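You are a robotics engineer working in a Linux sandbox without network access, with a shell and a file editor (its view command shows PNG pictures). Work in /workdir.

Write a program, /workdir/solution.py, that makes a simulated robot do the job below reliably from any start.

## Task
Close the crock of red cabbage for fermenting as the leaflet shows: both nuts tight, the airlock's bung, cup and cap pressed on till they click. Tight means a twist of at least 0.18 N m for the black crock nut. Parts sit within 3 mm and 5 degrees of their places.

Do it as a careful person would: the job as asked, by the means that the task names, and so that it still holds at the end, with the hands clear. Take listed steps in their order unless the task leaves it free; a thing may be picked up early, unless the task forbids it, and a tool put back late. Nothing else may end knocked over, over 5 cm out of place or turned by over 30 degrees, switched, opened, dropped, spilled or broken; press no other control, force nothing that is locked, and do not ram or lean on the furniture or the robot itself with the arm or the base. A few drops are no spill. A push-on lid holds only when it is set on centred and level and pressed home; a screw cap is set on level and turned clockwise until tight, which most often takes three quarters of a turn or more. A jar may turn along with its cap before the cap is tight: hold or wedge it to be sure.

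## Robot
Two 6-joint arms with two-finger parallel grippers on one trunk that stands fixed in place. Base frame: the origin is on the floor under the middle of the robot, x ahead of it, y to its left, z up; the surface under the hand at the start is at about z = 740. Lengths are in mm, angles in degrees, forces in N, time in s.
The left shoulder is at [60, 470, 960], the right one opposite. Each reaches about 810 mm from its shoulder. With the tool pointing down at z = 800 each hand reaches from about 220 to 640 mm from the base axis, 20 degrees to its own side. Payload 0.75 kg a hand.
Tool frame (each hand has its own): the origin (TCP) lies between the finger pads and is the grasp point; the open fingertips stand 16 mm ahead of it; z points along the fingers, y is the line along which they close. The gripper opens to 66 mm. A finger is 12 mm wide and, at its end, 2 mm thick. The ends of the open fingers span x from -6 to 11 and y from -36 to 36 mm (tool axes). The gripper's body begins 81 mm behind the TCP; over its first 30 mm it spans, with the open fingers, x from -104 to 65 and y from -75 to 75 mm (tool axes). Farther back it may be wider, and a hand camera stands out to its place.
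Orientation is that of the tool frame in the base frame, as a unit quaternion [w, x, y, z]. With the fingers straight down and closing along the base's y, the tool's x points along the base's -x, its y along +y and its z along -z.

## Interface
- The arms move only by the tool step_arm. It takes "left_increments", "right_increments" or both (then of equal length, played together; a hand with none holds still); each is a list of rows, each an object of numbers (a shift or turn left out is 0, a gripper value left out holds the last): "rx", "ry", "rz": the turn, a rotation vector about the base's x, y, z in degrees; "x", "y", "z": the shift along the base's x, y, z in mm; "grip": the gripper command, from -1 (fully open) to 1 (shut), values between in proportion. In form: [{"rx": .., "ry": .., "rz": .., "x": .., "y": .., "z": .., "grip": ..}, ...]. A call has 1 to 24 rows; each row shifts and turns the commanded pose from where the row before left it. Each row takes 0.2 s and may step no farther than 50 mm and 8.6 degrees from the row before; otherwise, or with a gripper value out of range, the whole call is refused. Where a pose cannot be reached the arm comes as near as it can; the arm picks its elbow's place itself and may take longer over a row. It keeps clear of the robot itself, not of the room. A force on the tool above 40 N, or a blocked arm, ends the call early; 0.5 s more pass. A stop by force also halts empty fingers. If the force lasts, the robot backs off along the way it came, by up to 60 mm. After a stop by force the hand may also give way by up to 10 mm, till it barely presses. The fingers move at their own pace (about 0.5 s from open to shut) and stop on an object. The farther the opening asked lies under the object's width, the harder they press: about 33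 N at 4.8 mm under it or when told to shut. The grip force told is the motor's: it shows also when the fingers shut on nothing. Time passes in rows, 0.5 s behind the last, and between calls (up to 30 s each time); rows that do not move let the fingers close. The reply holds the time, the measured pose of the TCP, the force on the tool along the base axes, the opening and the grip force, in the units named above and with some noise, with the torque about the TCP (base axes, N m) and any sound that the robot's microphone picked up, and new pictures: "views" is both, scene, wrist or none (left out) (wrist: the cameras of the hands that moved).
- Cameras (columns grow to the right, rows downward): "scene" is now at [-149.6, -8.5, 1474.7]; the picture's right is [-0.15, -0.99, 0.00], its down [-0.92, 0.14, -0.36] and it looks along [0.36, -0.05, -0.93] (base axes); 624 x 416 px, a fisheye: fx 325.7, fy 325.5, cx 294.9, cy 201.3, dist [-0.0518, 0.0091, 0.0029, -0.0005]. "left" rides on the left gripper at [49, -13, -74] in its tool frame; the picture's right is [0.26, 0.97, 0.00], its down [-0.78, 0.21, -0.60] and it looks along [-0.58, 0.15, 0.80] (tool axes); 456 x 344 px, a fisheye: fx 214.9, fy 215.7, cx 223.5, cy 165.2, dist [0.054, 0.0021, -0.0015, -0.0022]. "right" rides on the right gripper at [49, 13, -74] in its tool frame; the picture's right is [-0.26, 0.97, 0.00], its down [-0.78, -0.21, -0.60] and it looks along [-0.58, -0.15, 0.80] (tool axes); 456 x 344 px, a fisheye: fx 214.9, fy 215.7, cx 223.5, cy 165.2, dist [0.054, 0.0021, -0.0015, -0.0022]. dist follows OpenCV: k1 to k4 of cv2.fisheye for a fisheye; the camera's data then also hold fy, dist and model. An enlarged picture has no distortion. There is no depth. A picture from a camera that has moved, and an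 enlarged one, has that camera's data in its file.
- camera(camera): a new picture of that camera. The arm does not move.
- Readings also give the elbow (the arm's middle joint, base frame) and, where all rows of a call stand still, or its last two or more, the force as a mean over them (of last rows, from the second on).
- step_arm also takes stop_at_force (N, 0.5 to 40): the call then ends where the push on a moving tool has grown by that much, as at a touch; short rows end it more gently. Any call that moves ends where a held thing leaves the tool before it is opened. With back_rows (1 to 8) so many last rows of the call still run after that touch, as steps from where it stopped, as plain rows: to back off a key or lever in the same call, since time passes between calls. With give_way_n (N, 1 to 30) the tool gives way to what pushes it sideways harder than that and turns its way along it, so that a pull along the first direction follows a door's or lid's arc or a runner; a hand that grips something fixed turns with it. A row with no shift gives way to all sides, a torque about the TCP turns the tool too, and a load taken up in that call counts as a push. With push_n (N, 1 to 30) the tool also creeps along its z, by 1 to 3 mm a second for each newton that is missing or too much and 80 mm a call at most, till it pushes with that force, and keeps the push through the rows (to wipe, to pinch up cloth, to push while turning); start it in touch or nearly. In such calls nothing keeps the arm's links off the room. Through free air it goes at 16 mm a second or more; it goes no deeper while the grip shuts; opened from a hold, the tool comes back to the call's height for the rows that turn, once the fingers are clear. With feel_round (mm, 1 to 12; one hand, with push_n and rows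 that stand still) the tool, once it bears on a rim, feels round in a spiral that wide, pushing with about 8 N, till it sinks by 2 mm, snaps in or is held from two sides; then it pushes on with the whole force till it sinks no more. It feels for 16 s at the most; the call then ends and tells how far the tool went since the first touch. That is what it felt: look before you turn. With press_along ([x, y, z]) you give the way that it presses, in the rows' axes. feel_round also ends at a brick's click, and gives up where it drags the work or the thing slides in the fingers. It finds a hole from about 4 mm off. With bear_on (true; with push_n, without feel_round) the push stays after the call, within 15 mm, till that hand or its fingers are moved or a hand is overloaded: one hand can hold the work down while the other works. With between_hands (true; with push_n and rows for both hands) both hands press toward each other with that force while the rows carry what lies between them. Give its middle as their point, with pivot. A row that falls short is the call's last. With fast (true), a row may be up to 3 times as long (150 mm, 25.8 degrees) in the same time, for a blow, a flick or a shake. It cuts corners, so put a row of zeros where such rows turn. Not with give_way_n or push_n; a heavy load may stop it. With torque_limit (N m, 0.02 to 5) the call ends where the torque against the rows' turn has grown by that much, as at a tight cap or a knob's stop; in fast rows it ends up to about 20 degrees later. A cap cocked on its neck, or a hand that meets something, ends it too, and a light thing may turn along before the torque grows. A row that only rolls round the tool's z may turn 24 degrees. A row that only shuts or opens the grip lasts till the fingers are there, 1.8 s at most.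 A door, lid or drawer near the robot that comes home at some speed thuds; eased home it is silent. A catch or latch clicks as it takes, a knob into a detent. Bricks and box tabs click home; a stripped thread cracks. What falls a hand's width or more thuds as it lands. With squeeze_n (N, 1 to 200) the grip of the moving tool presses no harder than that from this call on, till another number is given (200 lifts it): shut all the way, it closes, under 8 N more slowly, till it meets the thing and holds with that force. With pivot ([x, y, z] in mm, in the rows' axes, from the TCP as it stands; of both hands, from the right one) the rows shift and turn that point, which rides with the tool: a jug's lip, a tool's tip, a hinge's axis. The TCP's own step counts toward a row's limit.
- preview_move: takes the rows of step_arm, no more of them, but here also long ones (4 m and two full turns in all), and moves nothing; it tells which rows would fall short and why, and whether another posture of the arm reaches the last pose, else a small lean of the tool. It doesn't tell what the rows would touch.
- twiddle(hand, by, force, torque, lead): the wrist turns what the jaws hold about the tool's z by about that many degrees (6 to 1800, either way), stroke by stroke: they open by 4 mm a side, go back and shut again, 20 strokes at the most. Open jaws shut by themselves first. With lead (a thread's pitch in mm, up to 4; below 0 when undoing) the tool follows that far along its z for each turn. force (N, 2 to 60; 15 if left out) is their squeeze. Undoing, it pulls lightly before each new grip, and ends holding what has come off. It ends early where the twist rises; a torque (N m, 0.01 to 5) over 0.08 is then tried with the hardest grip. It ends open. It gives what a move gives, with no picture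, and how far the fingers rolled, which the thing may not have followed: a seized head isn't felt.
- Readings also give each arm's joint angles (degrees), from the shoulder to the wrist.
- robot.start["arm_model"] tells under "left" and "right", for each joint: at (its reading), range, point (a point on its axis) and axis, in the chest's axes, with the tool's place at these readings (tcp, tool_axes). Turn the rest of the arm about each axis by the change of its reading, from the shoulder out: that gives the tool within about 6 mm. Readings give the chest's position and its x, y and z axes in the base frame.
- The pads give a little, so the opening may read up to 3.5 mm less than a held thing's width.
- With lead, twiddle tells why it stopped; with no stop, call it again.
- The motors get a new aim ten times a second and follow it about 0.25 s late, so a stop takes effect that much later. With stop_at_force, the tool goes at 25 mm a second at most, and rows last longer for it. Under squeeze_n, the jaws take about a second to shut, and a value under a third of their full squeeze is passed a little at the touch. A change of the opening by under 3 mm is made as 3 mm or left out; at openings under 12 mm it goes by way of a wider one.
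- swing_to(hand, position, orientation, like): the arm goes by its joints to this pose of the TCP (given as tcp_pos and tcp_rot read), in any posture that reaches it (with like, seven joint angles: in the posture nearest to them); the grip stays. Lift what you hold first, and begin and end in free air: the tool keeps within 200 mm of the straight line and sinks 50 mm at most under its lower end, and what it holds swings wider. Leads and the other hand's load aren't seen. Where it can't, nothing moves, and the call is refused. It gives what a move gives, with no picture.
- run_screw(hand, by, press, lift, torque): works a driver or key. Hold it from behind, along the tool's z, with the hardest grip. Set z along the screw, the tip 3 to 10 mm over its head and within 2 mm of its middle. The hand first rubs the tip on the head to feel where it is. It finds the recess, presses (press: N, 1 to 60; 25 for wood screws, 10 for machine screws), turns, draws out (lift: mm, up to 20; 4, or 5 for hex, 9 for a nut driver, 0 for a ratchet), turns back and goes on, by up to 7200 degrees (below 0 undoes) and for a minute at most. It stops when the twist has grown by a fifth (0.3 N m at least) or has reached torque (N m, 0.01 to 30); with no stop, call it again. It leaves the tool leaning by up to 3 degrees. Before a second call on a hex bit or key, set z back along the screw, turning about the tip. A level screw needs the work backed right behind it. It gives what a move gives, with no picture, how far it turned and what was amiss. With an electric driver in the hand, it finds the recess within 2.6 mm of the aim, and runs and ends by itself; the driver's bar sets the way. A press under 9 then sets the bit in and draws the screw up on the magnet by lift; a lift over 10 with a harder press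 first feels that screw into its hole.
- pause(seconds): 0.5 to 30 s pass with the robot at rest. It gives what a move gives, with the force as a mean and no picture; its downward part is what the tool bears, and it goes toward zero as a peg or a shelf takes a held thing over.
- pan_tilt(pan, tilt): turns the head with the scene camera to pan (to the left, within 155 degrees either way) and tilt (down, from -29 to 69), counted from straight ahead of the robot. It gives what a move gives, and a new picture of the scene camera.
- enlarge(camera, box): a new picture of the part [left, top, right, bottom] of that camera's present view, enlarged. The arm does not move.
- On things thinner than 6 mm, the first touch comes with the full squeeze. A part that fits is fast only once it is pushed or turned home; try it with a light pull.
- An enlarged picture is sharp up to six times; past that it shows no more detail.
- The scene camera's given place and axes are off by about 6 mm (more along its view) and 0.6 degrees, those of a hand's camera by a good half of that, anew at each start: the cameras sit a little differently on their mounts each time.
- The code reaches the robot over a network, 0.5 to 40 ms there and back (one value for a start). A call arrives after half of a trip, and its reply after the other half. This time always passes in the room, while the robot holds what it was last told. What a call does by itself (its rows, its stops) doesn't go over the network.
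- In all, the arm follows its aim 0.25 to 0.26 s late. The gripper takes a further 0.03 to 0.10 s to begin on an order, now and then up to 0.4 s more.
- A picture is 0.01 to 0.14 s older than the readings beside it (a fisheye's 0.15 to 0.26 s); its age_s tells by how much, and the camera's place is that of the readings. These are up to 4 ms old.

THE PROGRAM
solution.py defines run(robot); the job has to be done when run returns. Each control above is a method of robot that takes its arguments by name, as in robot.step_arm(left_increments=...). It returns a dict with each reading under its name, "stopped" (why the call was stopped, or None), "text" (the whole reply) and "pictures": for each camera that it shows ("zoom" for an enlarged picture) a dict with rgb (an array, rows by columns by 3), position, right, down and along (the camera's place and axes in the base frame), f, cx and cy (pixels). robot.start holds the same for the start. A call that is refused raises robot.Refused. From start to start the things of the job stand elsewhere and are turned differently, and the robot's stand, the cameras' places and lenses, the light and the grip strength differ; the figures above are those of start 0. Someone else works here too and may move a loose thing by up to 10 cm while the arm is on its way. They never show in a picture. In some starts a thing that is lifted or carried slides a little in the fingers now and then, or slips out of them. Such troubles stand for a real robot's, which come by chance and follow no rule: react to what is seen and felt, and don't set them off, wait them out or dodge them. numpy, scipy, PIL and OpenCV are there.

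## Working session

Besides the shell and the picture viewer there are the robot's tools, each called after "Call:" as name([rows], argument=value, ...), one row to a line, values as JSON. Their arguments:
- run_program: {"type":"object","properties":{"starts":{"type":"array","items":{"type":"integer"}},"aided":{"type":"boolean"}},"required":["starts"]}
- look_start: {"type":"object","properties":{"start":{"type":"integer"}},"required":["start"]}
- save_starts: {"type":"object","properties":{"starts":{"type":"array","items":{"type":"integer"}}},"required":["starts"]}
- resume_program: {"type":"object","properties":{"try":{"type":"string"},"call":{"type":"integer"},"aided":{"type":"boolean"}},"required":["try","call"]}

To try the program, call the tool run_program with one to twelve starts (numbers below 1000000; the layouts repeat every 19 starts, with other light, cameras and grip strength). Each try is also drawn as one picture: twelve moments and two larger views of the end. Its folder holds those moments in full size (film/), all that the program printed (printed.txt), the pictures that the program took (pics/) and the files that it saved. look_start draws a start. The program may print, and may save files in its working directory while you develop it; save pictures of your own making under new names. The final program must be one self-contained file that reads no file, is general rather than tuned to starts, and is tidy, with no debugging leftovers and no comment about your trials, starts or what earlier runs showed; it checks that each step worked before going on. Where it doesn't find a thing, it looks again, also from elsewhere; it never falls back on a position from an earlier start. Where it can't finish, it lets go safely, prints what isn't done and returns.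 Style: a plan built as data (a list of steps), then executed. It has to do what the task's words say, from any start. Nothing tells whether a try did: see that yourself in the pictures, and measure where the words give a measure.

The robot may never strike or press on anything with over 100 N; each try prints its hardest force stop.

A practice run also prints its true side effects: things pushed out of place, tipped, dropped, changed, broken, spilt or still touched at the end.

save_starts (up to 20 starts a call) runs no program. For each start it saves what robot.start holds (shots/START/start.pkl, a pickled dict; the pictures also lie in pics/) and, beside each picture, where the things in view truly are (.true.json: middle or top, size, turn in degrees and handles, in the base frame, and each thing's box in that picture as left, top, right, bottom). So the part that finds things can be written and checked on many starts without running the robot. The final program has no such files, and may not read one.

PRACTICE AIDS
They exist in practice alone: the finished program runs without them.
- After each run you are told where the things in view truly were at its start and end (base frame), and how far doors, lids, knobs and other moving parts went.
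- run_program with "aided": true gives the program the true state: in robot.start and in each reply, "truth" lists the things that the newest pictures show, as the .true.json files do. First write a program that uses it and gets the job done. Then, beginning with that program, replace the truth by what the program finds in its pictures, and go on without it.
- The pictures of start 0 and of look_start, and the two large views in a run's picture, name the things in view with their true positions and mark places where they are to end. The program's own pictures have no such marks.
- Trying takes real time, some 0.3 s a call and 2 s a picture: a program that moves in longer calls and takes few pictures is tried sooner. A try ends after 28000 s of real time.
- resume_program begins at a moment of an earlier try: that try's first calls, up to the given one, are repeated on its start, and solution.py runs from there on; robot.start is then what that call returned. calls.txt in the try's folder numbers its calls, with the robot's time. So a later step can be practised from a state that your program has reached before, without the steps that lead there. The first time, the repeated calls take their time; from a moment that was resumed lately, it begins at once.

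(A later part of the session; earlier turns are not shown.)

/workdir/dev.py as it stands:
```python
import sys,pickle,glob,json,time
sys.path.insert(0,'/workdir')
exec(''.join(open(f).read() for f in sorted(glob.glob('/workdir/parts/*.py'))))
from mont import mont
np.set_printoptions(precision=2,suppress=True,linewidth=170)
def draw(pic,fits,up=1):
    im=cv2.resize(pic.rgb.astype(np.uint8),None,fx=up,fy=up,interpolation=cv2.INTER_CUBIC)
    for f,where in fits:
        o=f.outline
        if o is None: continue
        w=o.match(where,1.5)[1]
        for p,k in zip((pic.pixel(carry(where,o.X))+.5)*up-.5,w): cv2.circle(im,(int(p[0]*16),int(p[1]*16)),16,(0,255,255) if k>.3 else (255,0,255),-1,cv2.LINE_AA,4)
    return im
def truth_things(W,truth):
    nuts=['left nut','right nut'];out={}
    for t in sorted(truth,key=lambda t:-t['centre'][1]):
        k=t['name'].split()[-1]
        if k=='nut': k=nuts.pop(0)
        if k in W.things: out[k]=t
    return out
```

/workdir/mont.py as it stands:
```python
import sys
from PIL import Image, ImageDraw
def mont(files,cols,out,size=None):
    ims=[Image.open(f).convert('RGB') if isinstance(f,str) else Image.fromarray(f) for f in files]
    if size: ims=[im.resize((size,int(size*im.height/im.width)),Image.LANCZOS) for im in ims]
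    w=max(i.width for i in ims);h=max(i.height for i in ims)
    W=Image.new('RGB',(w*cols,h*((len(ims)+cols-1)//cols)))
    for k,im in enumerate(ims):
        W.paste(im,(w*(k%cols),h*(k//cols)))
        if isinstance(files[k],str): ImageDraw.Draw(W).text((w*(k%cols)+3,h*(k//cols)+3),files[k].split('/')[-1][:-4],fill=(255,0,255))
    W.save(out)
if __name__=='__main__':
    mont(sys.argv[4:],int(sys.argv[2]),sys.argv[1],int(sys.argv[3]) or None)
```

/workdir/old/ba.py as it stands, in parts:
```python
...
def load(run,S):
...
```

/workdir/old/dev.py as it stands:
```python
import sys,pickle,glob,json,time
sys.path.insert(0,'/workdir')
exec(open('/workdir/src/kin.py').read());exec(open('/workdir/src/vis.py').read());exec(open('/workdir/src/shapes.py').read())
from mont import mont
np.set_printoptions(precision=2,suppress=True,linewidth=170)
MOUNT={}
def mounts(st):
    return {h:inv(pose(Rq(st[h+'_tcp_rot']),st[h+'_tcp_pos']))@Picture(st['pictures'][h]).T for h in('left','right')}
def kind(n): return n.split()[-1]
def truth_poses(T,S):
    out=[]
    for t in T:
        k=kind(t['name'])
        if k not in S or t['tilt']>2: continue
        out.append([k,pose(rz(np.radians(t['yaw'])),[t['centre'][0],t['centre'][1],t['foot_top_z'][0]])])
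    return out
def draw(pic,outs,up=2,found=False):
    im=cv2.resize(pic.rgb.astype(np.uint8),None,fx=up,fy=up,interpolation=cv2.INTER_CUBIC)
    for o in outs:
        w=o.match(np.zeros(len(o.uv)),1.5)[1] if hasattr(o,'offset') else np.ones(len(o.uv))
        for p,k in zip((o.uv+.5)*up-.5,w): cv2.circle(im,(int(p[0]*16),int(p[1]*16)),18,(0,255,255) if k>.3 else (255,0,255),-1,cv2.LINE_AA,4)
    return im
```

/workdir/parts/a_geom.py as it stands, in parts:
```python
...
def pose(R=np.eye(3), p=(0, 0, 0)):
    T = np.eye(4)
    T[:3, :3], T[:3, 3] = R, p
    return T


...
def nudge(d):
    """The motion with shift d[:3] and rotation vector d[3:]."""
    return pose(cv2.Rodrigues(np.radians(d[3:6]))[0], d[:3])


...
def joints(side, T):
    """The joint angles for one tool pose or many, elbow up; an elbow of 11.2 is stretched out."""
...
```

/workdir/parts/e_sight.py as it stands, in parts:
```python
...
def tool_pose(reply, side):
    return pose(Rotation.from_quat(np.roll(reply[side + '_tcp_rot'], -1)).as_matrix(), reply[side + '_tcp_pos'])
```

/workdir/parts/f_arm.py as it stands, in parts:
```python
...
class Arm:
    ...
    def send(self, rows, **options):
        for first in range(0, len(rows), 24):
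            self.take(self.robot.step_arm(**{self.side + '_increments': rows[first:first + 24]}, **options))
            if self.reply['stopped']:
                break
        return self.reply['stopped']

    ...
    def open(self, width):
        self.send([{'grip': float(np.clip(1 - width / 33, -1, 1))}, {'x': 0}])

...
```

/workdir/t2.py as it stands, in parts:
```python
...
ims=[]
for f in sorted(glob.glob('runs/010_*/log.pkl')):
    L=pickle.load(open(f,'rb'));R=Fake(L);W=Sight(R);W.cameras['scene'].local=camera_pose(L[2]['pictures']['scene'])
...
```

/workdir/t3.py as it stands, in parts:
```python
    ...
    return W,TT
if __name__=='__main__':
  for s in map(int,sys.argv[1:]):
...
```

```bash
cd /workdir && grep -v "joints allow" runs/011_start3/printed.txt | cut -c1-260 | head -170
```

```text
>> 3 survey 
   vs truth: crock [2, 3, 0] t0/0; press [3, 6, 0] t0/0; weight [2, 5, 0] t0/0; gasket [4, 5, 0] t0/0; lid [2, 3, 0] t0/0; float [2, 3, 0] t0/0; nut [2, 4, 0] t0/0; nut [2, 3, 0] t0/0; bung [1, 4, 0] t0/0; cup [2, 4, 0] t81/85; cap [1, 3, 1] t0/0
>> 24 calibrate left
   v0026 left cro:0.29 lid:0.00 gas:0.91(15.9,4.6) pre:0.85(8.6,2.1) cup:0.44(5.7,0.7) hol:0.82(2.8,0.3) wei:0.64(0.7,0.2) cap:0.51(0.2,0.0) flo:0.45(0.4,0.0) bun:0.61(1.1,0.1) lef:0.65(0.7,0.0) rig:0.83(0.5,0.1)
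   v0028 left cro:0.65(4.9,0.6) lid:0.56(2.9,0.6) gas:0.61(1.6,0.2) pre:0.00 cup:0.35 hol:0.75(1.4,0.2) wei:0.70(1.2,0.0) cap:0.00 flo:0.46(0.3,0.0) bun:0.67(1.0,0.0) lef:0.76(0.5,0.0) rig:0.88(0.3,0.1)
   v0031 left cro:0.50(3.5,0.3) lid:0.59(0.6,0.1) gas:0.81(0.8,0.1) pre:0.80(0.6,0.1) cup:0.46(6.3,0.1) hol:0.80(0.7,0.0) wei:0.78(0.3,0.1) cap:0.77(1.5,0.1) flo:0.48(0.2,0.0) bun:0.67(0.9,0.0) lef:0.83(0.3,0.1) rig:0.73(0.3,0.1)
   v0033 left cro:0.73(1.5,0.1) lid:0.27 gas:0.85(1.3,0.1) pre:0.80(0.7,0.1) cup:0.00 hol:0.77(0.4,0.0) wei:0.69(0.4,0.1) cap:0.00 flo:0.00 bun:0.66(0.9,0.1) lef:0.77(0.1,0.0) rig:0.89(0.1,0.1)
   vs truth: crock [5, 0, 0] t0/0; press [5, 3, 0] t0/0; weight [4, 2, 0] t0/0; gasket [7, 1, 0] t0/0; lid [4, -1, 0] t0/0; float [4, 0, 0] t0/0; nut [4, 2, 0] t0/0; nut [4, 1, 0] t0/0; bung [4, 1, 0] t0/0; cup [3, 1, 1] t81/85; cap [2, -1, 1] t0/0
>> 38 calibrate right
   v0041 right cro:0.23 lid:0.73(19.1,3.3) gas:0.00 pre:0.85(4.3,0.4) cup:0.66(4.3,1.1) hol:0.81(1.4,0.3) wei:0.80(0.5,0.0) cap:0.53(1.7,0.1) flo:0.76(0.3,0.1) bun:0.59(0.9,0.0) lef:0.73(0.7,0.1) rig:0.78(0.6,0.1)
   v0043 right cro:0.71(2.7,0.5) lid:0.44(1.5,0.2) gas:0.57(2.1,0.4) pre:0.82(0.8,0.1) cup:0.00 hol:0.81(0.7,0.1) wei:0.74(0.4,0.0) cap:0.00 flo:0.79(0.6,0.1) bun:0.56(0.9,0.0) lef:0.89(0.2,0.1) rig:0.88(0.1,0.0)
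   v0046 right cro:0.47(1.2,0.2) lid:0.57(1.1,0.1) gas:0.00 pre:0.75(0.9,0.1) cup:0.56(2.8,0.2) hol:0.66(0.5,0.1) wei:0.77(0.3,0.0) cap:0.81(0.3,0.0) flo:0.53(0.2,0.1) bun:0.64(0.9,0.0) lef:0.86(0.2,0.0) rig:0.88(0.4,0.1)
   v0048 right cro:0.66(1.5,0.2) lid:0.83(0.7,0.1) gas:0.00 pre:0.00 cup:0.52(2.4,0.2) hol:0.71(0.2,0.0) wei:0.00 cap:0.79(0.7,0.1) flo:0.87(0.1,0.0) bun:0.46(0.8,0.1) lef:0.82(0.2,0.0) rig:0.88(0.1,0.0)
   vs truth: crock [6, 2, 0] t0/0; press [5, 4, 0] t0/0; weight [5, 3, 0] t0/0; gasket [7, 3, 0] t0/0; lid [7, 0, 0] t0/0; float [6, 0, 0] t0/0; nut [5, 2, 0] t0/0; nut [6, 1, 0] t0/0; bung [5, 2, 0] t0/0; cup [6, 0, -1] t81/85; cap [5, -1, 1] t0/0
>> 50 carry_out press
>> 50 survey 
   v0051 scene cro:0.79(0.7,0.1) lid:0.73(0.5,0.0) pre:0.84(0.3,0.0) gas:0.75(0.7,0.0) wei:0.81(0.1,0.0) cap:0.86(1.3,0.0) bun:0.57(2.7,0.1) lef:0.88(1.0,0.1) rig:0.88(0.6,0.1) flo:0.67(1.3,0.1) cup:0.69(4.2,0.2) hol:0.75(0.7,0.0)
   vs truth: crock [6, 2, 0] t0/0; press [5, 4, 0] t0/0; weight [5, 3, 0] t0/0; gasket [7, 4, 0] t0/0; lid [7, 0, 0] t0/0; float [6, 1, 0] t0/0; nut [5, 2, 0] t0/0; nut [6, 1, 0] t0/0; bung [5, 2, 0] t0/0; cup [5, 0, -1] t81/85; cap [5, -1, 1] t0/0
>> 51 pick left press
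   v0055 left pre:0.93(3.4,0.4)
   v0058 left pre:0.92(1.0,0.1)
gripped press 16.8 32.2
   v0062 left pre:0.90(0.8,0.2)
   v0066 left pre:0.90(0.6,0.4)
   vs truth: press [5, 2, 0] t0/0 @[300.0, 315.0, 808.0] [787.0, 830.0]
>> 66 bring left press crock press
>> 70 check left press crock
   v0071 left pre:0.83(0.2,0.1)
   v0072 left cro:0.73(1.4,0.4)
   v0073 scene pre:0.89(4.9,0.2)
offset [ 0.14  0.58 74.65  0.45  0.1   0.18]
   v0074 scene cro:0.80(3.6,0.1)
   vs truth: crock [6, 2, 0] t0/0 @[475.0, 70.0, 806.0] [740.0, 873.0]; press [5, 2, 1] t0/1 @[476.0, 70.0, 890.0] [868.0, 912.0]
>> 76 check left press crock
   v0077 left pre:0.87(0.2,0.0)
   v0078 left cro:0.73(0.9,0.1)
   v0079 scene pre:0.91(2.9,0.0)
offset [ 0.04 -0.34 64.03 -0.32 -0.44 -0.02]
   v0080 scene cro:0.81(2.9,0.1)
   vs truth: crock [6, 2, 0] t0/0 @[475.0, 70.0, 806.0] [740.0, 873.0]; press [6, 1, 1] t1/1 @[475.0, 70.0, 879.0] [857.0, 901.0]
>> 86 check left press crock
   v0087 left pre:0.91(0.1,0.1)
   v0088 left cro:0.72(0.3,0.1)
   v0089 scene pre:0.92(2.8,0.1)
offset [ 0.57 -0.82 55.79 -0.3  -0.16  0.11]
   v0090 scene cro:0.79(2.5,0.1)
   vs truth: crock [6, 2, 0] t0/0 @[475.0, 70.0, 806.0] [740.0, 873.0]; press [6, 2, 1] t0/0 @[475.0, 69.0, 871.0] [849.0, 892.0]
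   vs truth: crock [6, 2, 0] t0/0 @[475.0, 70.0, 806.0] [740.0, 873.0]; press [7, 1, 1] t0/0 @[474.0, 71.0, 869.0] [847.0, 890.0]
>> 96 lay left press crock press
  lower 52.7 short 1.7 [-0.44 -0.04  0.   -0.11 -0.13  0.03] [4.9, -4.1, 2.1]
  lower 53.4 short 4.4 [-0.04 -0.65  0.   -0.11 -0.13  0.01] [-4.8, 3.8, 0.4]
>> 98 check left press crock
   v0099 left pre:0.90(0.1,0.0)
   v0100 left cro:0.71(0.6,0.1)
   v0101 scene pre:0.92(1.4,0.1)
offset [ 0.04 -0.36 53.49 -0.24 -0.22 -0.03]
   v0102 scene cro:0.78(2.3,0.1)
   vs truth: crock [6, 2, 0] t0/0 @[475.0, 70.0, 806.0] [740.0, 873.0]; press [6, 2, 2] t0/0 @[475.0, 69.0, 868.0] [847.0, 890.0]
>> 102 let_go left press crock
   v0105 left pre:0.20
laid press [  -1.67    0.19  108.85   -0.57   -0.04 -179.97]
   v0107 left pre:0.17
   vs truth: crock [6, 2, 0] t0/0 @[475.0, 70.0, 806.0] [740.0, 873.0]; press [6, 1, 54] t0/0 @[475.0, 69.0, 816.0] [795.0, 837.0]
>> 107 carry_out weight
>> 107 survey 
   v0110 scene cro:0.79(0.8,0.1) lid:0.74(1.0,0.0) gas:0.75(1.3,0.0) wei:0.79(0.6,0.0) cap:0.84(1.6,0.0) bun:0.64(2.6,0.1) lef:0.89(0.7,0.1) rig:0.88(0.6,0.1) flo:0.64(1.3,0.1) cup:0.68(4.1,0.2) hol:0.76(0.9,0.0)
   vs truth: crock [6, 2, 0] t0/0; press [6, 1, 54] t0/0; weight [5, 2, 0] t0/0; gasket [6, 3, 0] t0/0; lid [7, 0, 0] t0/0; float [6, 0, 0] t0/0; nut [5, 2, 0] t0/0; nut [6, 1, 0] t0/0; bung [5, 2, 0] t0/0; cup [5, 0, -1] t81/85; cap [5, -1, 1] t0/0
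>> 110 pick left weight
   v0114 left wei:0.70(1.3,0.6)
   v0117 left wei:0.74(1.1,0.1)
gripped weight 53.4 31.5
   v0119 left wei:0.60(0.7,0.4)
   v0124 left wei:0.61(0.5,1.0)
   vs truth: weight [5, 1, 1] t1/0 @[321.0, 198.0, 796.0] [784.0, 809.0]
>> 124 bring left weight press weight
>> 128 check left weight press
   v0129 left wei:0.05
   v0130 left pre:0.17
   v0131 scene wei:0.10
offset [ 0.19  1.94 57.82  0.28  0.28  0.1 ]
   v0132 scene pre:0.13
   vs truth: press [6, 1, 54] t0/0 @[475.0, 69.0, 816.0] [795.0, 837.0]; weight [6, 2, 2] t0/1 @[475.0, 70.0, 922.0] [910.0, 935.0]
>> 136 check left weight press
   v0137 left wei:0.06
   v0138 left pre:0.18
   v0139 scene wei:0.09
offset [-0.71  0.55 48.1  -0.03 -0.09 -0.29]
   v0140 scene pre:0.13
   vs truth: press [6, 1, 54] t0/0 @[475.0, 69.0, 816.0] [795.0, 837.0]; weight [5, 3, -1] t1/1 @[475.0, 68.0, 915.0] [902.0, 927.0]
>> 146 check left weight press
   v0147 left wei:0.05
   v0148 left pre:0.13
   v0149 scene wei:0.07
offset [-0.63  0.65 36.84  0.    0.07  0.06]
   v0150 scene pre:0.14
   vs truth: press [6, 1, 54] t0/0 @[475.0, 69.0, 816.0] [795.0, 837.0]; weight [6, 2, 2] t0/1 @[474.0, 69.0, 901.0] [889.0, 914.0]
   vs truth: press [6, 1, 54] t0/0 @[475.0, 69.0, 816.0] [795.0, 837.0]; weight [6, 1, 2] t1/1 @[475.0, 69.0, 906.0] [894.0, 919.0]
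>> 156 lay left weight press weight
  lower 35.2 short 0.0 [-0.82  0.81  0.    0.09 -0.06 -0.07] [2.6, -4.6, 2.1]
  lower 34.5 short 1.7 [ 0.55 -1.45  0.   -0.48 -0.37  0.16] [1.2, -1.5, 1.3]
  lower 32.4 short 1.6 [ 0.44 -0.35  0.   -0.18 -0.09  0.27] [-1.0, 0.5, 1.6]
  lower 28.4 short 0.0 [ 0.33  0.87  0.    0.27  0.12 -0.15] [1.8, -1.8, 1.7]
  lower 29.0 short 3.1 [ 1.08 -1.11  0.   -0.27 -0.08 -0.04] [9.1, -8.6, 1.0]
  lower 23.7 short 0.0 [-0.33  0.31  0.   -0.06  0.21 -0.1 ] [9.8, -10.4, 1.6]
  lower 14.9 short 0.0 [-0.83  1.76  0.    0.52  0.51 -0.18] [0.5, 0.0, 1.5]
  lower 8.1 short 0.0 [-1.84  0.53  0.    0.54  0.17 -0.09] [10.8, -9.8, -0.8]
  lower 2.4 short 0.0 [-2.4   1.48  0.    0.49  0.42  0.09] [1.6, -2.2, 2.8]
>> 165 check left weight press
   v0166 left wei:0.07
   v0167 left pre:0.19
   v0168 scene wei:0.06
offset [-2.65  1.92  2.54  0.47  0.33  0.06]
   v0169 scene pre:0.15
   vs truth: press [6, 1, 54] t0/0 @[475.0, 69.0, 816.0] [795.0, 837.0]; weight [6, 2, 3] t0/1 @[472.0, 70.0, 866.0] [854.0, 879.0]
>> 169 let_go left weight press
   v0173 left wei:0.07
laid weight [-1.77 -2.9   5.4  -0.21  0.57 80.23]
   v0175 left wei:0.03
   vs truth: press [3, 1, 54] t0/0 @[478.0, 69.0, 816.0] [795.0, 837.0]; weight [0, 3, 55] t1/0 @[478.0, 69.0, 812.0] [800.0, 824.0]
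>> 175 carry_out gasket
>> 175 survey 
   v0178 scene cro:0.79(1.4,0.1) lid:0.73(0.7,0.0) gas:0.75(1.0,0.0) cap:0.86(1.4,0.0) bun:0.59(2.7,0.1) lef:0.88(0.8,0.1) rig:0.88(0.6,0.1) flo:0.67(1.3,0.1) cup:0.68(4.1,0.2) hol:0.76(0.7,0.0)
   vs truth: crock [6, 2, 0] t0/0; press [3, 1, 54] t0/0; weight [0, 3, 55] t1/0; gasket [6, 3, 0] t0/0; lid [7, 0, 0] t0/0; float [6, 0, 0] t0/0; nut [5, 2, 0] t0/0; nut [5, 1, 0] t0/0; bung [4, 2, 0] t0/0; cup [5, 0, 0] t81/85; cap [5, -1, 1] t0/0
>> 178 pick left gasket
   v0182 left gas:0.78(1.8,0.2)
   v0184 left gas:0.72(0.5,0.1)
gripped gasket 9.4 32.4
   v0189 left gas:0.62(0.7,0.3)
   v0197 left gas:0.71(0.6,0.5)
   vs truth: gasket [7, 2, 0] t1/0 @[501.0, 302.0, 788.0] [783.0, 793.0]
>> 197 bring left gasket crock gasket
>> 199 check left gasket crock
   v0200 left gas:0.75(0.1,0.1)
   v0201 left cro:0.59(1.0,0.2)
   v0202 scene gas:0.83(3.3,0.8)
offset [ 3.06 -0.72 28.97  0.7  -0.69 -0.19]
   v0203 scene cro:0.81(1.8,0.0)
   vs truth: crock [6, 1, 0] t0/0 @[475.0, 70.0, 806.0] [740.0, 873.0]; gasket [6, 2, 1] t1/1 @[478.0, 69.0, 873.0] [867.0, 879.0]
>> 204 check left gasket crock
   v0205 left gas:0.71(0.1,0.1)
   v0206 left cro:0.60(0.7,0.2)
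   v0207 scene gas:0.87(2.3,0.3)
offset [ 0.9  -0.53 14.7   0.09 -0.18 -0.01]
   v0208 scene cro:0.76(1.8,0.1)
   vs truth: crock [6, 1, 0] t0/0 @[475.0, 70.0, 806.0] [740.0, 873.0]; gasket [6, 1, 1] t0/0 @[476.0, 70.0, 859.0] [854.0, 864.0]
>> 210 check left gasket crock
   v0211 left gas:0.66(0.0,0.2)
   v0212 left cro:0.59(0.9,0.2)
   v0213 scene gas:0.88(1.2,0.3)
offset [-0.91  0.75 10.88 -0.11  0.23 -0.37]
   v0214 scene cro:0.77(1.7,0.1)
   vs truth: crock [6, 1, 0] t0/0 @[475.0, 70.0, 806.0] [740.0, 873.0]; gasket [6, 1, 1] t0/0 @[474.0, 71.0, 855.0] [850.0, 860.0]
   vs truth: crock [6, 1, 0] t0/0 @[475.0, 70.0, 806.0] [740.0, 873.0]; gasket [5, 2, 1] t0/1 @[475.0, 69.0, 854.0] [849.0, 860.0]
>> 220 lay left gasket crock gasket
  lower 3.0 short 0.0 [-1.76  1.36  0.    0.19  0.22  0.16] [6.4, -5.2, 1.7]
>> 221 check left gasket crock
   v0222 left gas:0.48(0.3,0.4)
   v0223 left cro:0.62(0.4,0.1)
   v0224 scene gas:0.72(3.4,0.8)
offset [-1.79  1.24  3.18 -0.12 -0.03  0.16]
   v0225 scene cro:0.78(0.9,0.1)
   vs truth: crock [6, 1, 0] t0/0 @[475.0, 70.0, 806.0] [740.0, 873.0]; gasket [6, 2, 0] t0/1 @[473.0, 71.0, 848.0] [842.0, 854.0]
>> 225 let_go left gasket crock
   v0230 left gas:0.67(3.1,0.9)
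laid gasket [  0.57   1.88 101.07  -0.03  -0.46 -89.8 ]
   v0232 left gas:0.70(0.7,0.2)
   vs truth: crock [6, 1, 0] t0/0 @[475.0, 70.0, 806.0] [740.0, 873.0]; gasket [5, 1, 2] t0/0 @[474.0, 71.0, 844.0] [840.0, 849.0]
>> 232 carry_out lid
>> 232 survey 
   v0235 scene cro:0.79(1.8,0.1) lid:0.75(1.0,0.0) cap:0.82(1.7,0.0) bun:0.57(2.9,0.1) lef:0.89(0.7,0.1) rig:0.88(0.5,0.1) flo:0.70(1.3,0.1) cup:0.69(4.1,0.2) hol:0.77(0.8,0.0)
```

View /workdir/runs/011_start3/film.png

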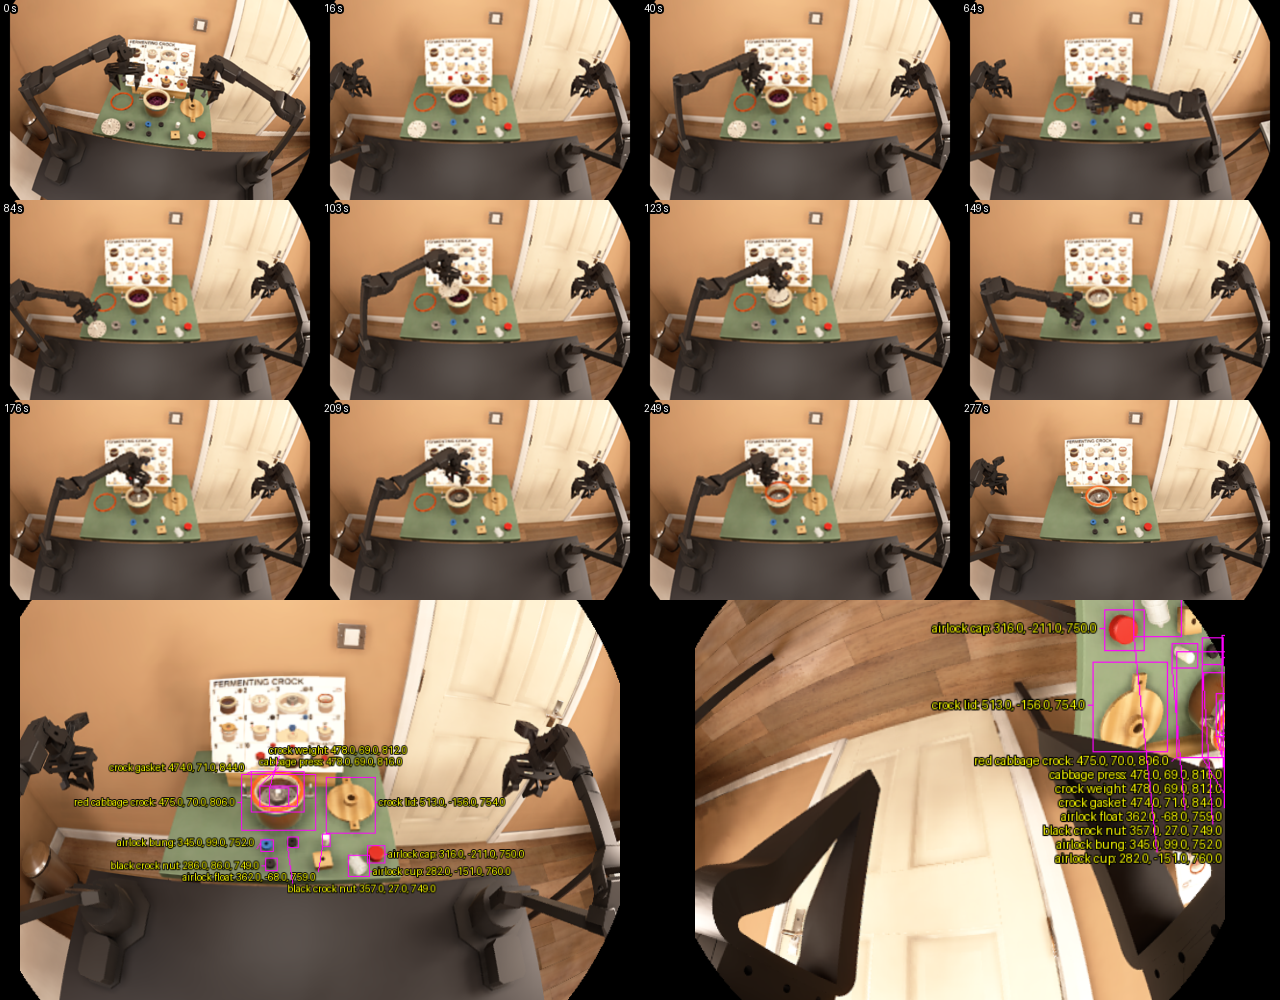

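```bash
cd /workdir && cat > t4.py <<'EOF'
from dev import *
def replay(path,side,lo,hi):
    L=pickle.load(open(path+'/log.pkl','rb'));C=None;qp=None;tp=0
    for n,name,k,r in L:
        if side+'_tcp_pos' not in r: continue
        T=tool_pose(r,side);q=joints(side,T)
        if C is None: C=T.copy();qp=q;ap=q
        if name=='step_arm' and side+'_increments' in k and n>L[0][0]:
            for row in k[side+'_increments']:
                d=np.array([row.get(a,0) for a in('x','y','z','rx','ry','rz')],float);C=pose(nudge(d)[:3,:3]@C[:3,:3],C[:3,3]+d[:3])
        a=joints(side,C)
        if lo<=n<=hi and name!='enlarge': print(n,len(k.get(side+'_increments',[])),'%.1f'%(r['t']-tp),'da',a-ap,'dq',q-qp,'lead',a-q,r[side+'_force'])
        if name!='enlarge': qp=q;ap=a;tp=r['t']
if __name__=='__main__': replay(sys.argv[1],sys.argv[2],int(sys.argv[3]),int(sys.argv[4]))
EOF
python3 t4.py runs/011_start3 left 52 166; python3 - <<'EOF'
import pickle
L=pickle.load(open('/workdir/runs/011_start3/log.pkl','rb'));print(L[100][3].keys());print(L[97][3]['text'][:1500])
EOF
```

```text
52 2 3.0 da [0. 0. 0. 0. 0. 0.] dq [0. 0. 0. 0. 0. 0.] lead [ 0.34  0.43 -0.19 -0.21  0.17  0.54] [2.5, -0.4, 0.7]
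53 24 5.3 da [-40.96  40.2   14.45  11.34 -44.6  -92.84] dq [-41.29  39.89  14.29  12.64 -43.19 -93.93] lead [ 0.66  0.74 -0.04 -1.52 -1.25  1.63] [0.1, 1.1, 3.6]
54 5 1.6 da [-0.72  0.67  0.26  0.22 -0.78 -1.62] dq [-0.97  0.71  0.04  0.23 -0.56 -1.76] lead [ 0.91  0.7   0.18 -1.54 -1.47  1.77] [0.6, 0.0, 3.2]
56 7 2.0 da [-0.35  5.59  1.1   1.75 -7.27 -2.52] dq [-0.38  5.57  1.11  2.11 -7.11 -3.07] lead [ 0.94  0.72  0.17 -1.9  -1.63  2.32] [1.5, -0.3, 4.5]
57 3 1.1 da [ 0.32 -2.08 -0.57 -0.6  -0.16  0.49] dq [ 0.4  -0.7  -0.03 -0.67 -0.09  0.53] lead [ 0.87 -0.66 -0.36 -1.84 -1.71  2.29] [0.2, -0.7, -5.0]
59 6 1.8 da [-0.28  6.18  0.79  1.93 -4.43 -2.17] dq [-0.08  4.96  0.39  2.13 -4.74 -2.33] lead [ 0.67  0.56  0.04 -2.04 -1.4   2.45] [1.2, -0.3, 3.3]
60 3 1.2 da [-0.05 -2.08 -0.57 -0.34  0.35  0.33] dq [-0.1  -0.55  0.06 -0.18 -0.23  0.08] lead [ 0.72 -0.97 -0.59 -2.2  -0.82  2.7 ] [0.9, -0.3, -5.5]
61 3 1.1 da [ 0.3  -0.31 -0.2  -0.07  0.5   0.11] dq [-0.01 -0.27 -0.01  0.07  0.23 -0.04] lead [ 1.03 -1.01 -0.78 -2.34 -0.54  2.85] [-0.3, 0.1, -6.7]
63 3 1.2 da [ 0.03 -0.05 -0.12 -0.06  0.32  0.04] dq [-0.03 -0.14 -0.04 -0.09  0.17  0.08] lead [ 1.09 -0.91 -0.86 -2.31 -0.4   2.81] [-1.7, -0.3, -6.0]
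64 4 1.5 da [0. 0. 0. 0. 0. 0.] dq [-0.   -0.06 -0.23  0.02  0.62 -0.2 ] lead [ 1.09 -0.86 -0.63 -2.33 -1.02  3.01] [-1.0, 0.5, -0.1]
65 8 2.2 da [-0.02 -8.25 -1.53 -2.66  9.91  3.02] dq [ 0.48 -8.03 -2.01 -3.82 10.    4.76] lead [ 0.59 -1.08 -0.16 -1.17 -1.11  1.28] [-1.0, 0.0, -8.2]
67 24 5.5 da [ -5.15  31.03 -76.43  -9.89  43.27  71.16] dq [ -4.58  28.71 -73.72 -10.42  40.21  71.76] lead [ 0.02  1.24 -2.87 -0.63  1.94  0.67] [-10.0, 9.7, -3.2]
68 12 2.9 da [ -1.57  13.65 -14.8   -1.69   0.21  19.86] dq [ -1.48  13.86 -15.32  -2.2    0.45  20.27] lead [-0.07  1.03 -2.36 -0.13  1.69  0.26] [1.7, -1.8, 3.8]
69 4 1.4 da [-0.44 -2.94  3.23  1.31 -1.86 -0.3 ] dq [-0.25 -0.84  4.08  1.02 -2.35  0.15] lead [-0.25 -1.07 -3.21  0.16  2.18 -0.19] [14.6, -13.1, -0.9]
70 5 1.5 da [-0.19 -1.63 -1.72  0.31  0.89 -0.44] dq [-0.23 -1.19 -2.12  0.62  1.22 -0.5 ] lead [-0.21 -1.51 -2.8  -0.14  1.85 -0.13] [-0.2, 0.6, -5.1]
75 6 2.0 da [ 0.3  -0.68  3.68 -0.26 -3.51  0.54] dq [-0.04 -0.87  3.03 -0.22 -3.13  0.2 ] lead [ 0.13 -1.32 -2.16 -0.17  1.46  0.2 ] [13.4, -13.8, -0.3]
76 4 1.4 da [ 0.08  1.84  0.57 -0.01 -0.33  0.08] dq [ 0.04 -0.02  0.68 -0.   -0.68  0.15] lead [ 0.18  0.54 -2.27 -0.18  1.81  0.12] [4.3, -5.1, 2.1]
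81 5 1.7 da [ 0.03  0.57  0.41 -0.02 -0.89  0.03] dq [ 0.09  0.14  0.5  -0.08 -1.04 -0.1 ] lead [ 0.12  0.97 -2.36 -0.13  1.95  0.25] [-4.2, 3.0, 0.8]
82 4 1.4 da [-0.3   0.48 -0.16  0.3   0.59  0.06] dq [0.01 0.49 0.12 0.25 0.59 0.22] lead [-0.18  0.96 -2.64 -0.08  1.95  0.09] [-10.5, 10.9, -1.7]
83 3 1.1 da [-0.06  0.03 -0.36 -0.3   0.03 -0.32] dq [-0.11  0.03 -0.19 -0.21  0.08 -0.06] lead [-0.14  0.96 -2.8  -0.16  1.9  -0.17] [-2.7, 3.4, 1.2]
84 3 1.2 da [ 0.05 -0.01 -0.14  0.02 -0.4  -0.11] dq [-0.06  0.1  -0.19 -0.1   0.05 -0.04] lead [-0.03  0.85 -2.75 -0.04  1.45 -0.24] [-9.8, 8.6, -0.8]
85 3 1.1 da [ 0.25 -1.96  0.4   0.28 -0.04 -0.06] dq [ 0.08  0.11 -0.43  0.2   0.15 -0.2 ] lead [ 0.14 -1.23 -1.92  0.04  1.26 -0.11] [-0.6, 0.9, -2.7]
86 3 1.1 da [ 0.03 -0.25  0.53 -0.3  -0.28  0.29] dq [ 0.01 -0.07  0.26 -0.16 -0.38 -0.09] lead [ 0.16 -1.41 -1.65 -0.1   1.36  0.26] [11.8, -12.2, -1.0]
91 3 1.4 da [ 0.    1.87 -0.07  0.31  0.21  0.21] dq [ 0.03 -0.04  0.07  0.25 -0.05  0.1 ] lead [ 0.13  0.5  -1.79 -0.04  1.61  0.38] [0.6, -1.6, 1.0]
92 3 1.2 da [-0.03 -1.98  0.38 -0.3   0.16  0.1 ] dq [ 0.01 -0.06  0.08  0.1   0.64  0.01] lead [ 0.08 -1.41 -1.49 -0.44  1.14  0.46] [0.7, -2.0, -3.7]
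93 3 1.1 da [-0.04 -0.    0.17 -0.26 -0.59  0.08] dq [-0.02  0.09 -0.1  -0.47 -0.43  0.41] lead [ 0.05 -1.5  -1.23 -0.23  0.97  0.13] [11.2, -11.8, 0.3]
94 3 1.1 da [-0.03 -0.09  0.26  0.3  -0.16 -0.32] dq [ 0.06 -0.16  1.    0.16 -0.91 -0.01] lead [-0.03 -1.43 -1.97 -0.09  1.72 -0.17] [13.1, -12.6, 0.2]
95 3 1.2 da [-0.2   1.99 -0.56  0.06  0.67 -0.32] dq [-0.07  0.    0.24  0.13  0.42 -0.45] lead [-0.16  0.55 -2.78 -0.16  1.97 -0.05] [-4.7, 4.1, -1.1]
96 4 1.3 da [-0.02  0.16 -1.14 -0.3   0.39  0.28] dq [-0.01  0.16 -0.88 -0.09  0.31  0.04] lead [-0.17  0.55 -3.05 -0.37  2.05  0.2 ] [-8.6, 9.7, -1.9]
97 2 0.9 da [-0.01 -0.07  0.92  0.01 -0.84  0.09] dq [-0.05 -0.26  0.66  0.03 -0.76  0.02] lead [-0.13  0.74 -2.79 -0.39  1.97  0.27] [4.9, -4.1, 2.1]
98 2 1.1 da [ 0.04  0.34 -0.31 -0.02  0.    0.07] dq [-0.01  0.18 -0.48 -0.    0.3   0.  ] lead [-0.08  0.9  -2.61 -0.41  1.67  0.34] [-4.8, 3.8, 0.4]
103 2 1.2 da [0. 0. 0. 0. 0. 0.] dq [ 0.   -0.03 -0.06 -0.22  0.01  0.04] lead [-0.08  0.92 -2.55 -0.19  1.67  0.29] [-10.1, 10.2, -1.2]
104 6 1.7 da [-0.   -2.16 -5.04 -0.2   5.03 -0.  ] dq [ 0.01 -0.37 -3.58 -0.14  3.9   0.11] lead [-0.1  -0.86 -4.01 -0.25  2.8   0.18] [-0.1, -0.4, -4.9]
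106 8 2.3 da [-0.03  3.02 -9.45  0.03  8.43 -0.15] dq [ -0.03   0.9  -10.35  -0.1    9.04   0.14] lead [-0.1   1.26 -3.11 -0.12  2.18 -0.11] [-12.6, 12.3, -4.3]
108 24 5.5 da [ 48.55 -83.7   84.99  -0.38  -4.13   4.29] dq [ 48.26 -81.93  81.26  -0.39  -2.22   4.11] lead [ 0.18 -0.5   0.61 -0.1   0.27  0.07] [4.8, -0.5, 3.3]
109 4 1.3 da [ 0.22 -0.38  0.39 -0.   -0.01  0.02] dq [ 0.37 -0.44  0.42 -0.03  0.02  0.03] lead [ 0.04 -0.44  0.58 -0.07  0.24  0.06] [5.9, -0.8, 3.1]
111 2 2.3 da [0. 0. 0. 0. 0. 0.] dq [ 0.01 -0.08  0.09 -0.   -0.01  0.01] lead [ 0.03 -0.36  0.49 -0.07  0.25  0.05] [5.5, 0.3, 2.6]
112 24 5.4 da [-52.51  54.58  -1.75   5.32 -47.73 -32.22] dq [-52.74  53.16   0.02   6.49 -47.91 -33.53] lead [ 0.26  1.06 -1.28 -1.23  0.44  1.36] [-1.4, 1.6, 2.7]
113 3 1.2 da [ 0.41 -2.08 -0.51 -0.36  0.38  0.7 ] dq [ 0.25 -0.18 -0.28 -0.41 -0.06  0.83] lead [ 0.41 -0.84 -1.51 -1.19  0.88  1.23] [-1.2, -0.4, -5.0]
115 7 2.1 da [ 0.38  6.29  1.01  0.33 -5.5  -0.37] dq [ 0.35  4.43  0.56  0.37 -5.11 -0.66] lead [ 0.43  1.01 -1.06 -1.24  0.48  1.51] [-1.4, 1.5, 2.8]
116 3 1.1 da [ 0.01 -2.04 -0.61 -0.28 -0.09  0.26] dq [ 0.07 -0.08 -0.3  -0.29 -0.2   0.31] lead [ 0.37 -0.95 -1.37 -1.22  0.59  1.46] [0.1, -0.5, -4.9]
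118 6 1.9 da [-0.05  5.29  1.05  0.66 -3.63 -0.75] dq [-0.01  3.41  0.44  0.75 -3.73 -0.84] lead [ 0.33  0.93 -0.77 -1.31  0.69  1.56] [0.8, -1.6, 3.3]
120 3 1.3 da [-0.04 -0.13  0.22 -0.12  0.14  0.12] dq [-0.03  0.09  0.23  0.1  -0.15 -0.14] lead [ 0.32  0.72 -0.79 -1.53  0.98  1.82] [0.9, -1.3, 1.7]
121 3 1.2 da [-0.01 -1.97 -0.05 -0.02  0.07  0.14] dq [-0.02 -0.39  0.03 -0.11  0.18  0.23] lead [ 0.33 -0.86 -0.88 -1.45  0.86  1.72] [4.2, -4.1, -6.6]
122 4 1.5 da [0. 0. 0. 0. 0. 0.] dq [-0.01 -0.07  0.14  0.18  0.01 -0.19] lead [ 0.35 -0.79 -1.02 -1.62  0.85  1.92] [3.5, -4.1, 0.2]
123 8 2.1 da [-0.03 -6.87 -1.21 -0.75  7.57  0.9 ] dq [-0.02 -6.56 -1.04 -1.03  7.83  1.29] lead [ 0.34 -1.1  -1.19 -1.34  0.6   1.52] [-1.1, 0.9, -7.8]
125 24 5.7 da [  3.02  26.63 -72.47  -3.95  47.57  14.31] dq [  3.    24.12 -70.05  -4.85  45.76  15.27] lead [ 0.36  1.41 -3.61 -0.45  2.41  0.56] [-12.2, 11.1, -4.1]
126 7 1.9 da [ 0.4   5.45 -8.31 -0.37  3.02  1.68] dq [  0.45   6.53 -10.2   -0.37   4.11   1.98] lead [ 0.31  0.32 -1.72 -0.45  1.32  0.26] [-13.5, 12.6, -4.4]
127 4 1.3 da [-0.34 -2.83  2.9   0.48 -0.95 -0.33] dq [-0.16 -0.84  3.47  0.5  -1.32 -0.28] lead [ 0.13 -1.66 -2.29 -0.48  1.7   0.21] [15.3, -14.9, 0.7]
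128 4 1.4 da [ 0.3  -1.54 -1.41 -0.02  0.78 -0.03] dq [ 0.19 -1.47 -0.75 -0.02  0.52 -0.06] lead [ 0.24 -1.73 -2.95 -0.47  1.95  0.23] [0.4, -1.5, -6.7]
133 5 1.9 da [-0.31 -0.86  4.28  0.   -3.69  0.02] dq [-0.12 -0.57  2.31  0.08 -2.35 -0.11] lead [ 0.06 -2.02 -0.98 -0.55  0.61  0.35] [14.8, -14.6, 1.8]
134 4 1.3 da [ 0.03  1.82  1.23 -0.3  -0.86  0.27] dq [-0.   -0.18  2.59 -0.43 -2.12  0.36] lead [ 0.09 -0.02 -2.34 -0.42  1.86  0.26] [7.8, -7.9, 0.8]
135 4 1.4 da [ 0.02  0.4  -2.18  0.38  1.62 -0.29] dq [-0.01  0.05 -0.98  0.36  1.26 -0.36] lead [ 0.12  0.33 -3.54 -0.4   2.23  0.33] [-7.1, 7.9, -4.5]
136 3 1.1 da [ 0.04  0.29 -1.07 -0.01  0.31  0.31] dq [-0.01  0.   -0.72 -0.    0.2   0.27] lead [ 0.17  0.61 -3.89 -0.41  2.34  0.37] [-6.6, 5.7, -3.8]
141 4 1.7 da [ 0.04 -0.04  1.99  0.01 -1.71 -0.31] dq [ 0.02  0.15 -0.05 -0.04 -0.78  0.03] lead [ 0.2   0.42 -1.86 -0.36  1.4   0.04] [3.8, -4.0, 2.3]
142 4 1.4 da [ 0.02 -0.05  1.15  0.05 -0.4  -0.21] dq [-0.01 -0.28  1.67  0.01 -0.87 -0.34] lead [ 0.23  0.65 -2.38 -0.32  1.87  0.17] [3.2, -3.9, 1.7]
143 3 1.1 da [ 0.04  0.36 -0.75  0.03  0.58  0.3 ] dq [ 0.03  0.69 -1.66 -0.02  1.49  0.07] lead [ 0.25  0.33 -1.47 -0.26  0.97  0.4 ] [-12.8, 12.6, -3.0]
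144 3 1.1 da [ 0.02 -1.99  0.78  0.05 -0.86  0.08] dq [-0.01 -0.21  0.42  0.27 -0.47 -0.01] lead [ 0.27 -1.45 -1.11 -0.48  0.57  0.49] [9.5, -8.0, -0.5]
145 3 1.2 da [ 0.02 -0.16  0.58 -0.3  -0.49  0.07] dq [ 0.    0.13 -0.16 -0.25 -0.23  0.01] lead [ 0.29 -1.74 -0.38 -0.53  0.32  0.54] [10.2, -10.7, 0.5]
146 3 1.1 da [ 0.02 -0.28  0.72  0.04 -0.24  0.06] dq [ 0.02 -0.12  1.25 -0.05 -0.77 -0.03] lead [ 0.29 -1.9  -0.91 -0.44  0.85  0.64] [13.0, -14.4, 0.5]
151 3 1.6 da [-0.    1.84 -0.2   0.1   0.25  0.09] dq [ 0.07 -0.19  1.57  0.08 -0.83  0.47] lead [ 0.22  0.12 -2.68 -0.41  1.93  0.25] [-2.5, 1.6, -2.6]
152 5 1.5 da [-0.27  0.26 -2.33  0.04  1.35 -0.38] dq [-0.    0.1  -2.62 -0.09  1.7  -0.23] lead [-0.04  0.28 -2.39 -0.28  1.57  0.11] [-8.1, 8.3, -3.3]
153 3 1.1 da [-0.07 -1.89  0.29  0.13 -0.36 -0.12] dq [-0.22 -0.45  0.96  0.34 -0.85 -0.28] lead [ 0.11 -1.16 -3.06 -0.49  2.07  0.27] [10.9, -10.9, -1.1]
154 3 1.2 da [ 0.3   1.88 -0.21 -0.3   0.24  0.27] dq [ 0.09  0.3  -0.97 -0.37  0.86  0.05] lead [ 0.32  0.41 -2.3  -0.42  1.44  0.49] [-10.4, 10.8, -4.9]
155 4 1.3 da [ 0.06  0.01  0.83  0.29 -0.59  0.11] dq [ 0.13 -0.03  0.21  0.19 -0.34  0.21] lead [ 0.25  0.45 -1.68 -0.31  1.19  0.38] [-6.5, 7.1, -2.6]
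156 4 1.3 da [-0.3   0.07  0.57 -0.04 -0.23 -0.3 ] dq [-0.14 -0.13  0.54  0.12 -0.35 -0.17] lead [ 0.08  0.64 -1.65 -0.47  1.31  0.24] [-1.3, 3.4, 0.7]
157 2 1.0 da [ 0.3   0.21  0.53 -0.25 -0.5   0.03] dq [ 0.03 -0.06  1.41 -0.06 -0.99  0.07] lead [ 0.35  0.92 -2.53 -0.67  1.8   0.2 ] [2.6, -4.6, 2.1]
158 2 0.9 da [ 0.03  0.38 -0.23 -0.11 -0.57 -0.04] dq [-0.01  0.15 -0.08 -0.18 -0.69 -0.23] lead [ 0.39  1.16 -2.69 -0.59  1.92  0.4 ] [1.2, -1.5, 1.3]
159 2 0.9 da [ 0.04  0.25 -0.04  0.3   0.39  0.3 ] dq [ 0.05  0.22 -0.06  0.04  0.24 -0.06] lead [ 0.38  1.18 -2.68 -0.34  2.07  0.75] [-1.0, 0.5, 1.6]
160 2 1.0 da [-0.02  0.    1.05  0.03 -0.67  0.25] dq [ 0.04  0.28  0.19  0.12 -0.02  0.45] lead [ 0.32  0.9  -1.82 -0.43  1.42  0.56] [1.8, -1.8, 1.7]
161 2 0.9 da [-0.28 -1.95  0.62 -0.31 -0.84 -0.3 ] dq [-0.01  0.03 -0.13 -0.24 -0.41 -0.1 ] lead [ 0.05 -1.08 -1.06 -0.5   1.    0.36] [9.1, -8.6, 1.0]
162 2 0.9 da [-0.05 -0.2   0.84  0.3  -0.39 -0.09] dq [ 0.02 -0.14  1.25 -0.06 -0.76  0.08] lead [-0.02 -1.14 -1.47 -0.14  1.37  0.18] [9.8, -10.4, 1.6]
163 2 1.0 da [-0.07  2.06  1.02  0.21 -1.02 -0.19] dq [-0.    0.47  0.75  0.2  -0.61  0.06] lead [-0.09  0.44 -1.2  -0.13  0.96 -0.07] [0.5, 0.0, 1.5]
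164 2 0.9 da [-0.07 -1.81  1.14  0.01 -1.44 -0.26] dq [-0.26  0.01  1.28  0.3  -1.53 -0.39] lead [ 0.1  -1.38 -1.34 -0.43  1.05  0.06] [10.8, -9.8, -0.8]
165 2 0.9 da [ 0.3   2.05  1.11 -0.3  -1.2   0.28] dq [ 0.09  0.06  0.97 -0.2  -0.88 -0.08] lead [ 0.3   0.61 -1.21 -0.52  0.73  0.42] [1.6, -2.2, 2.8]
dict_keys(['stopped', 'text', '5.31 times; it has an f, cx and cy of its own', 'truth'])
t: 129.4
left_tcp_pos: [478.7, 71.2, 883.6]
left_tcp_rot: [0.055, 0.389, 0.92, 0.006]
left_force: [-4.8, 3.8, 0.4]
left_ft_torque: [0.15, 0.1, 0.03]
left_gripper_width: 16.8
left_grip_force: 32.1
left_joint angles: [44.6, 47.3, 0.0, 49.9, -3.0, 77.2, -0.8]
left_elbow: [246.1, 287.1, 1120.0]
right_tcp_pos: [263.8, -493.7, 1070.9]
right_tcp_rot: [0.068, -0.012, 0.997, -0.02]
right_force: [1.5, 0.1, -0.6]
right_ft_torque: [-0.02, 0.02, 0.02]
right_gripper_width: 65.9
right_grip_force: 0.0
right_joint angles: [-5.2, -34.6, 0.0, 119.3, -1.5, 87.4, -6.6]
right_elbow: [-61.0, -459.1, 1240.9]
left joints allow a turn about the tool's z of: [170.0, -170.0]
chest position: [-0.1, -0.2, 960.1]
chest axes: [[1.0, 0.0, 0.0], [0.0, 1.0, 0.0], [0.0, 0.0, 1.0]]
head pan, tilt: [0.0, 48.1]
```

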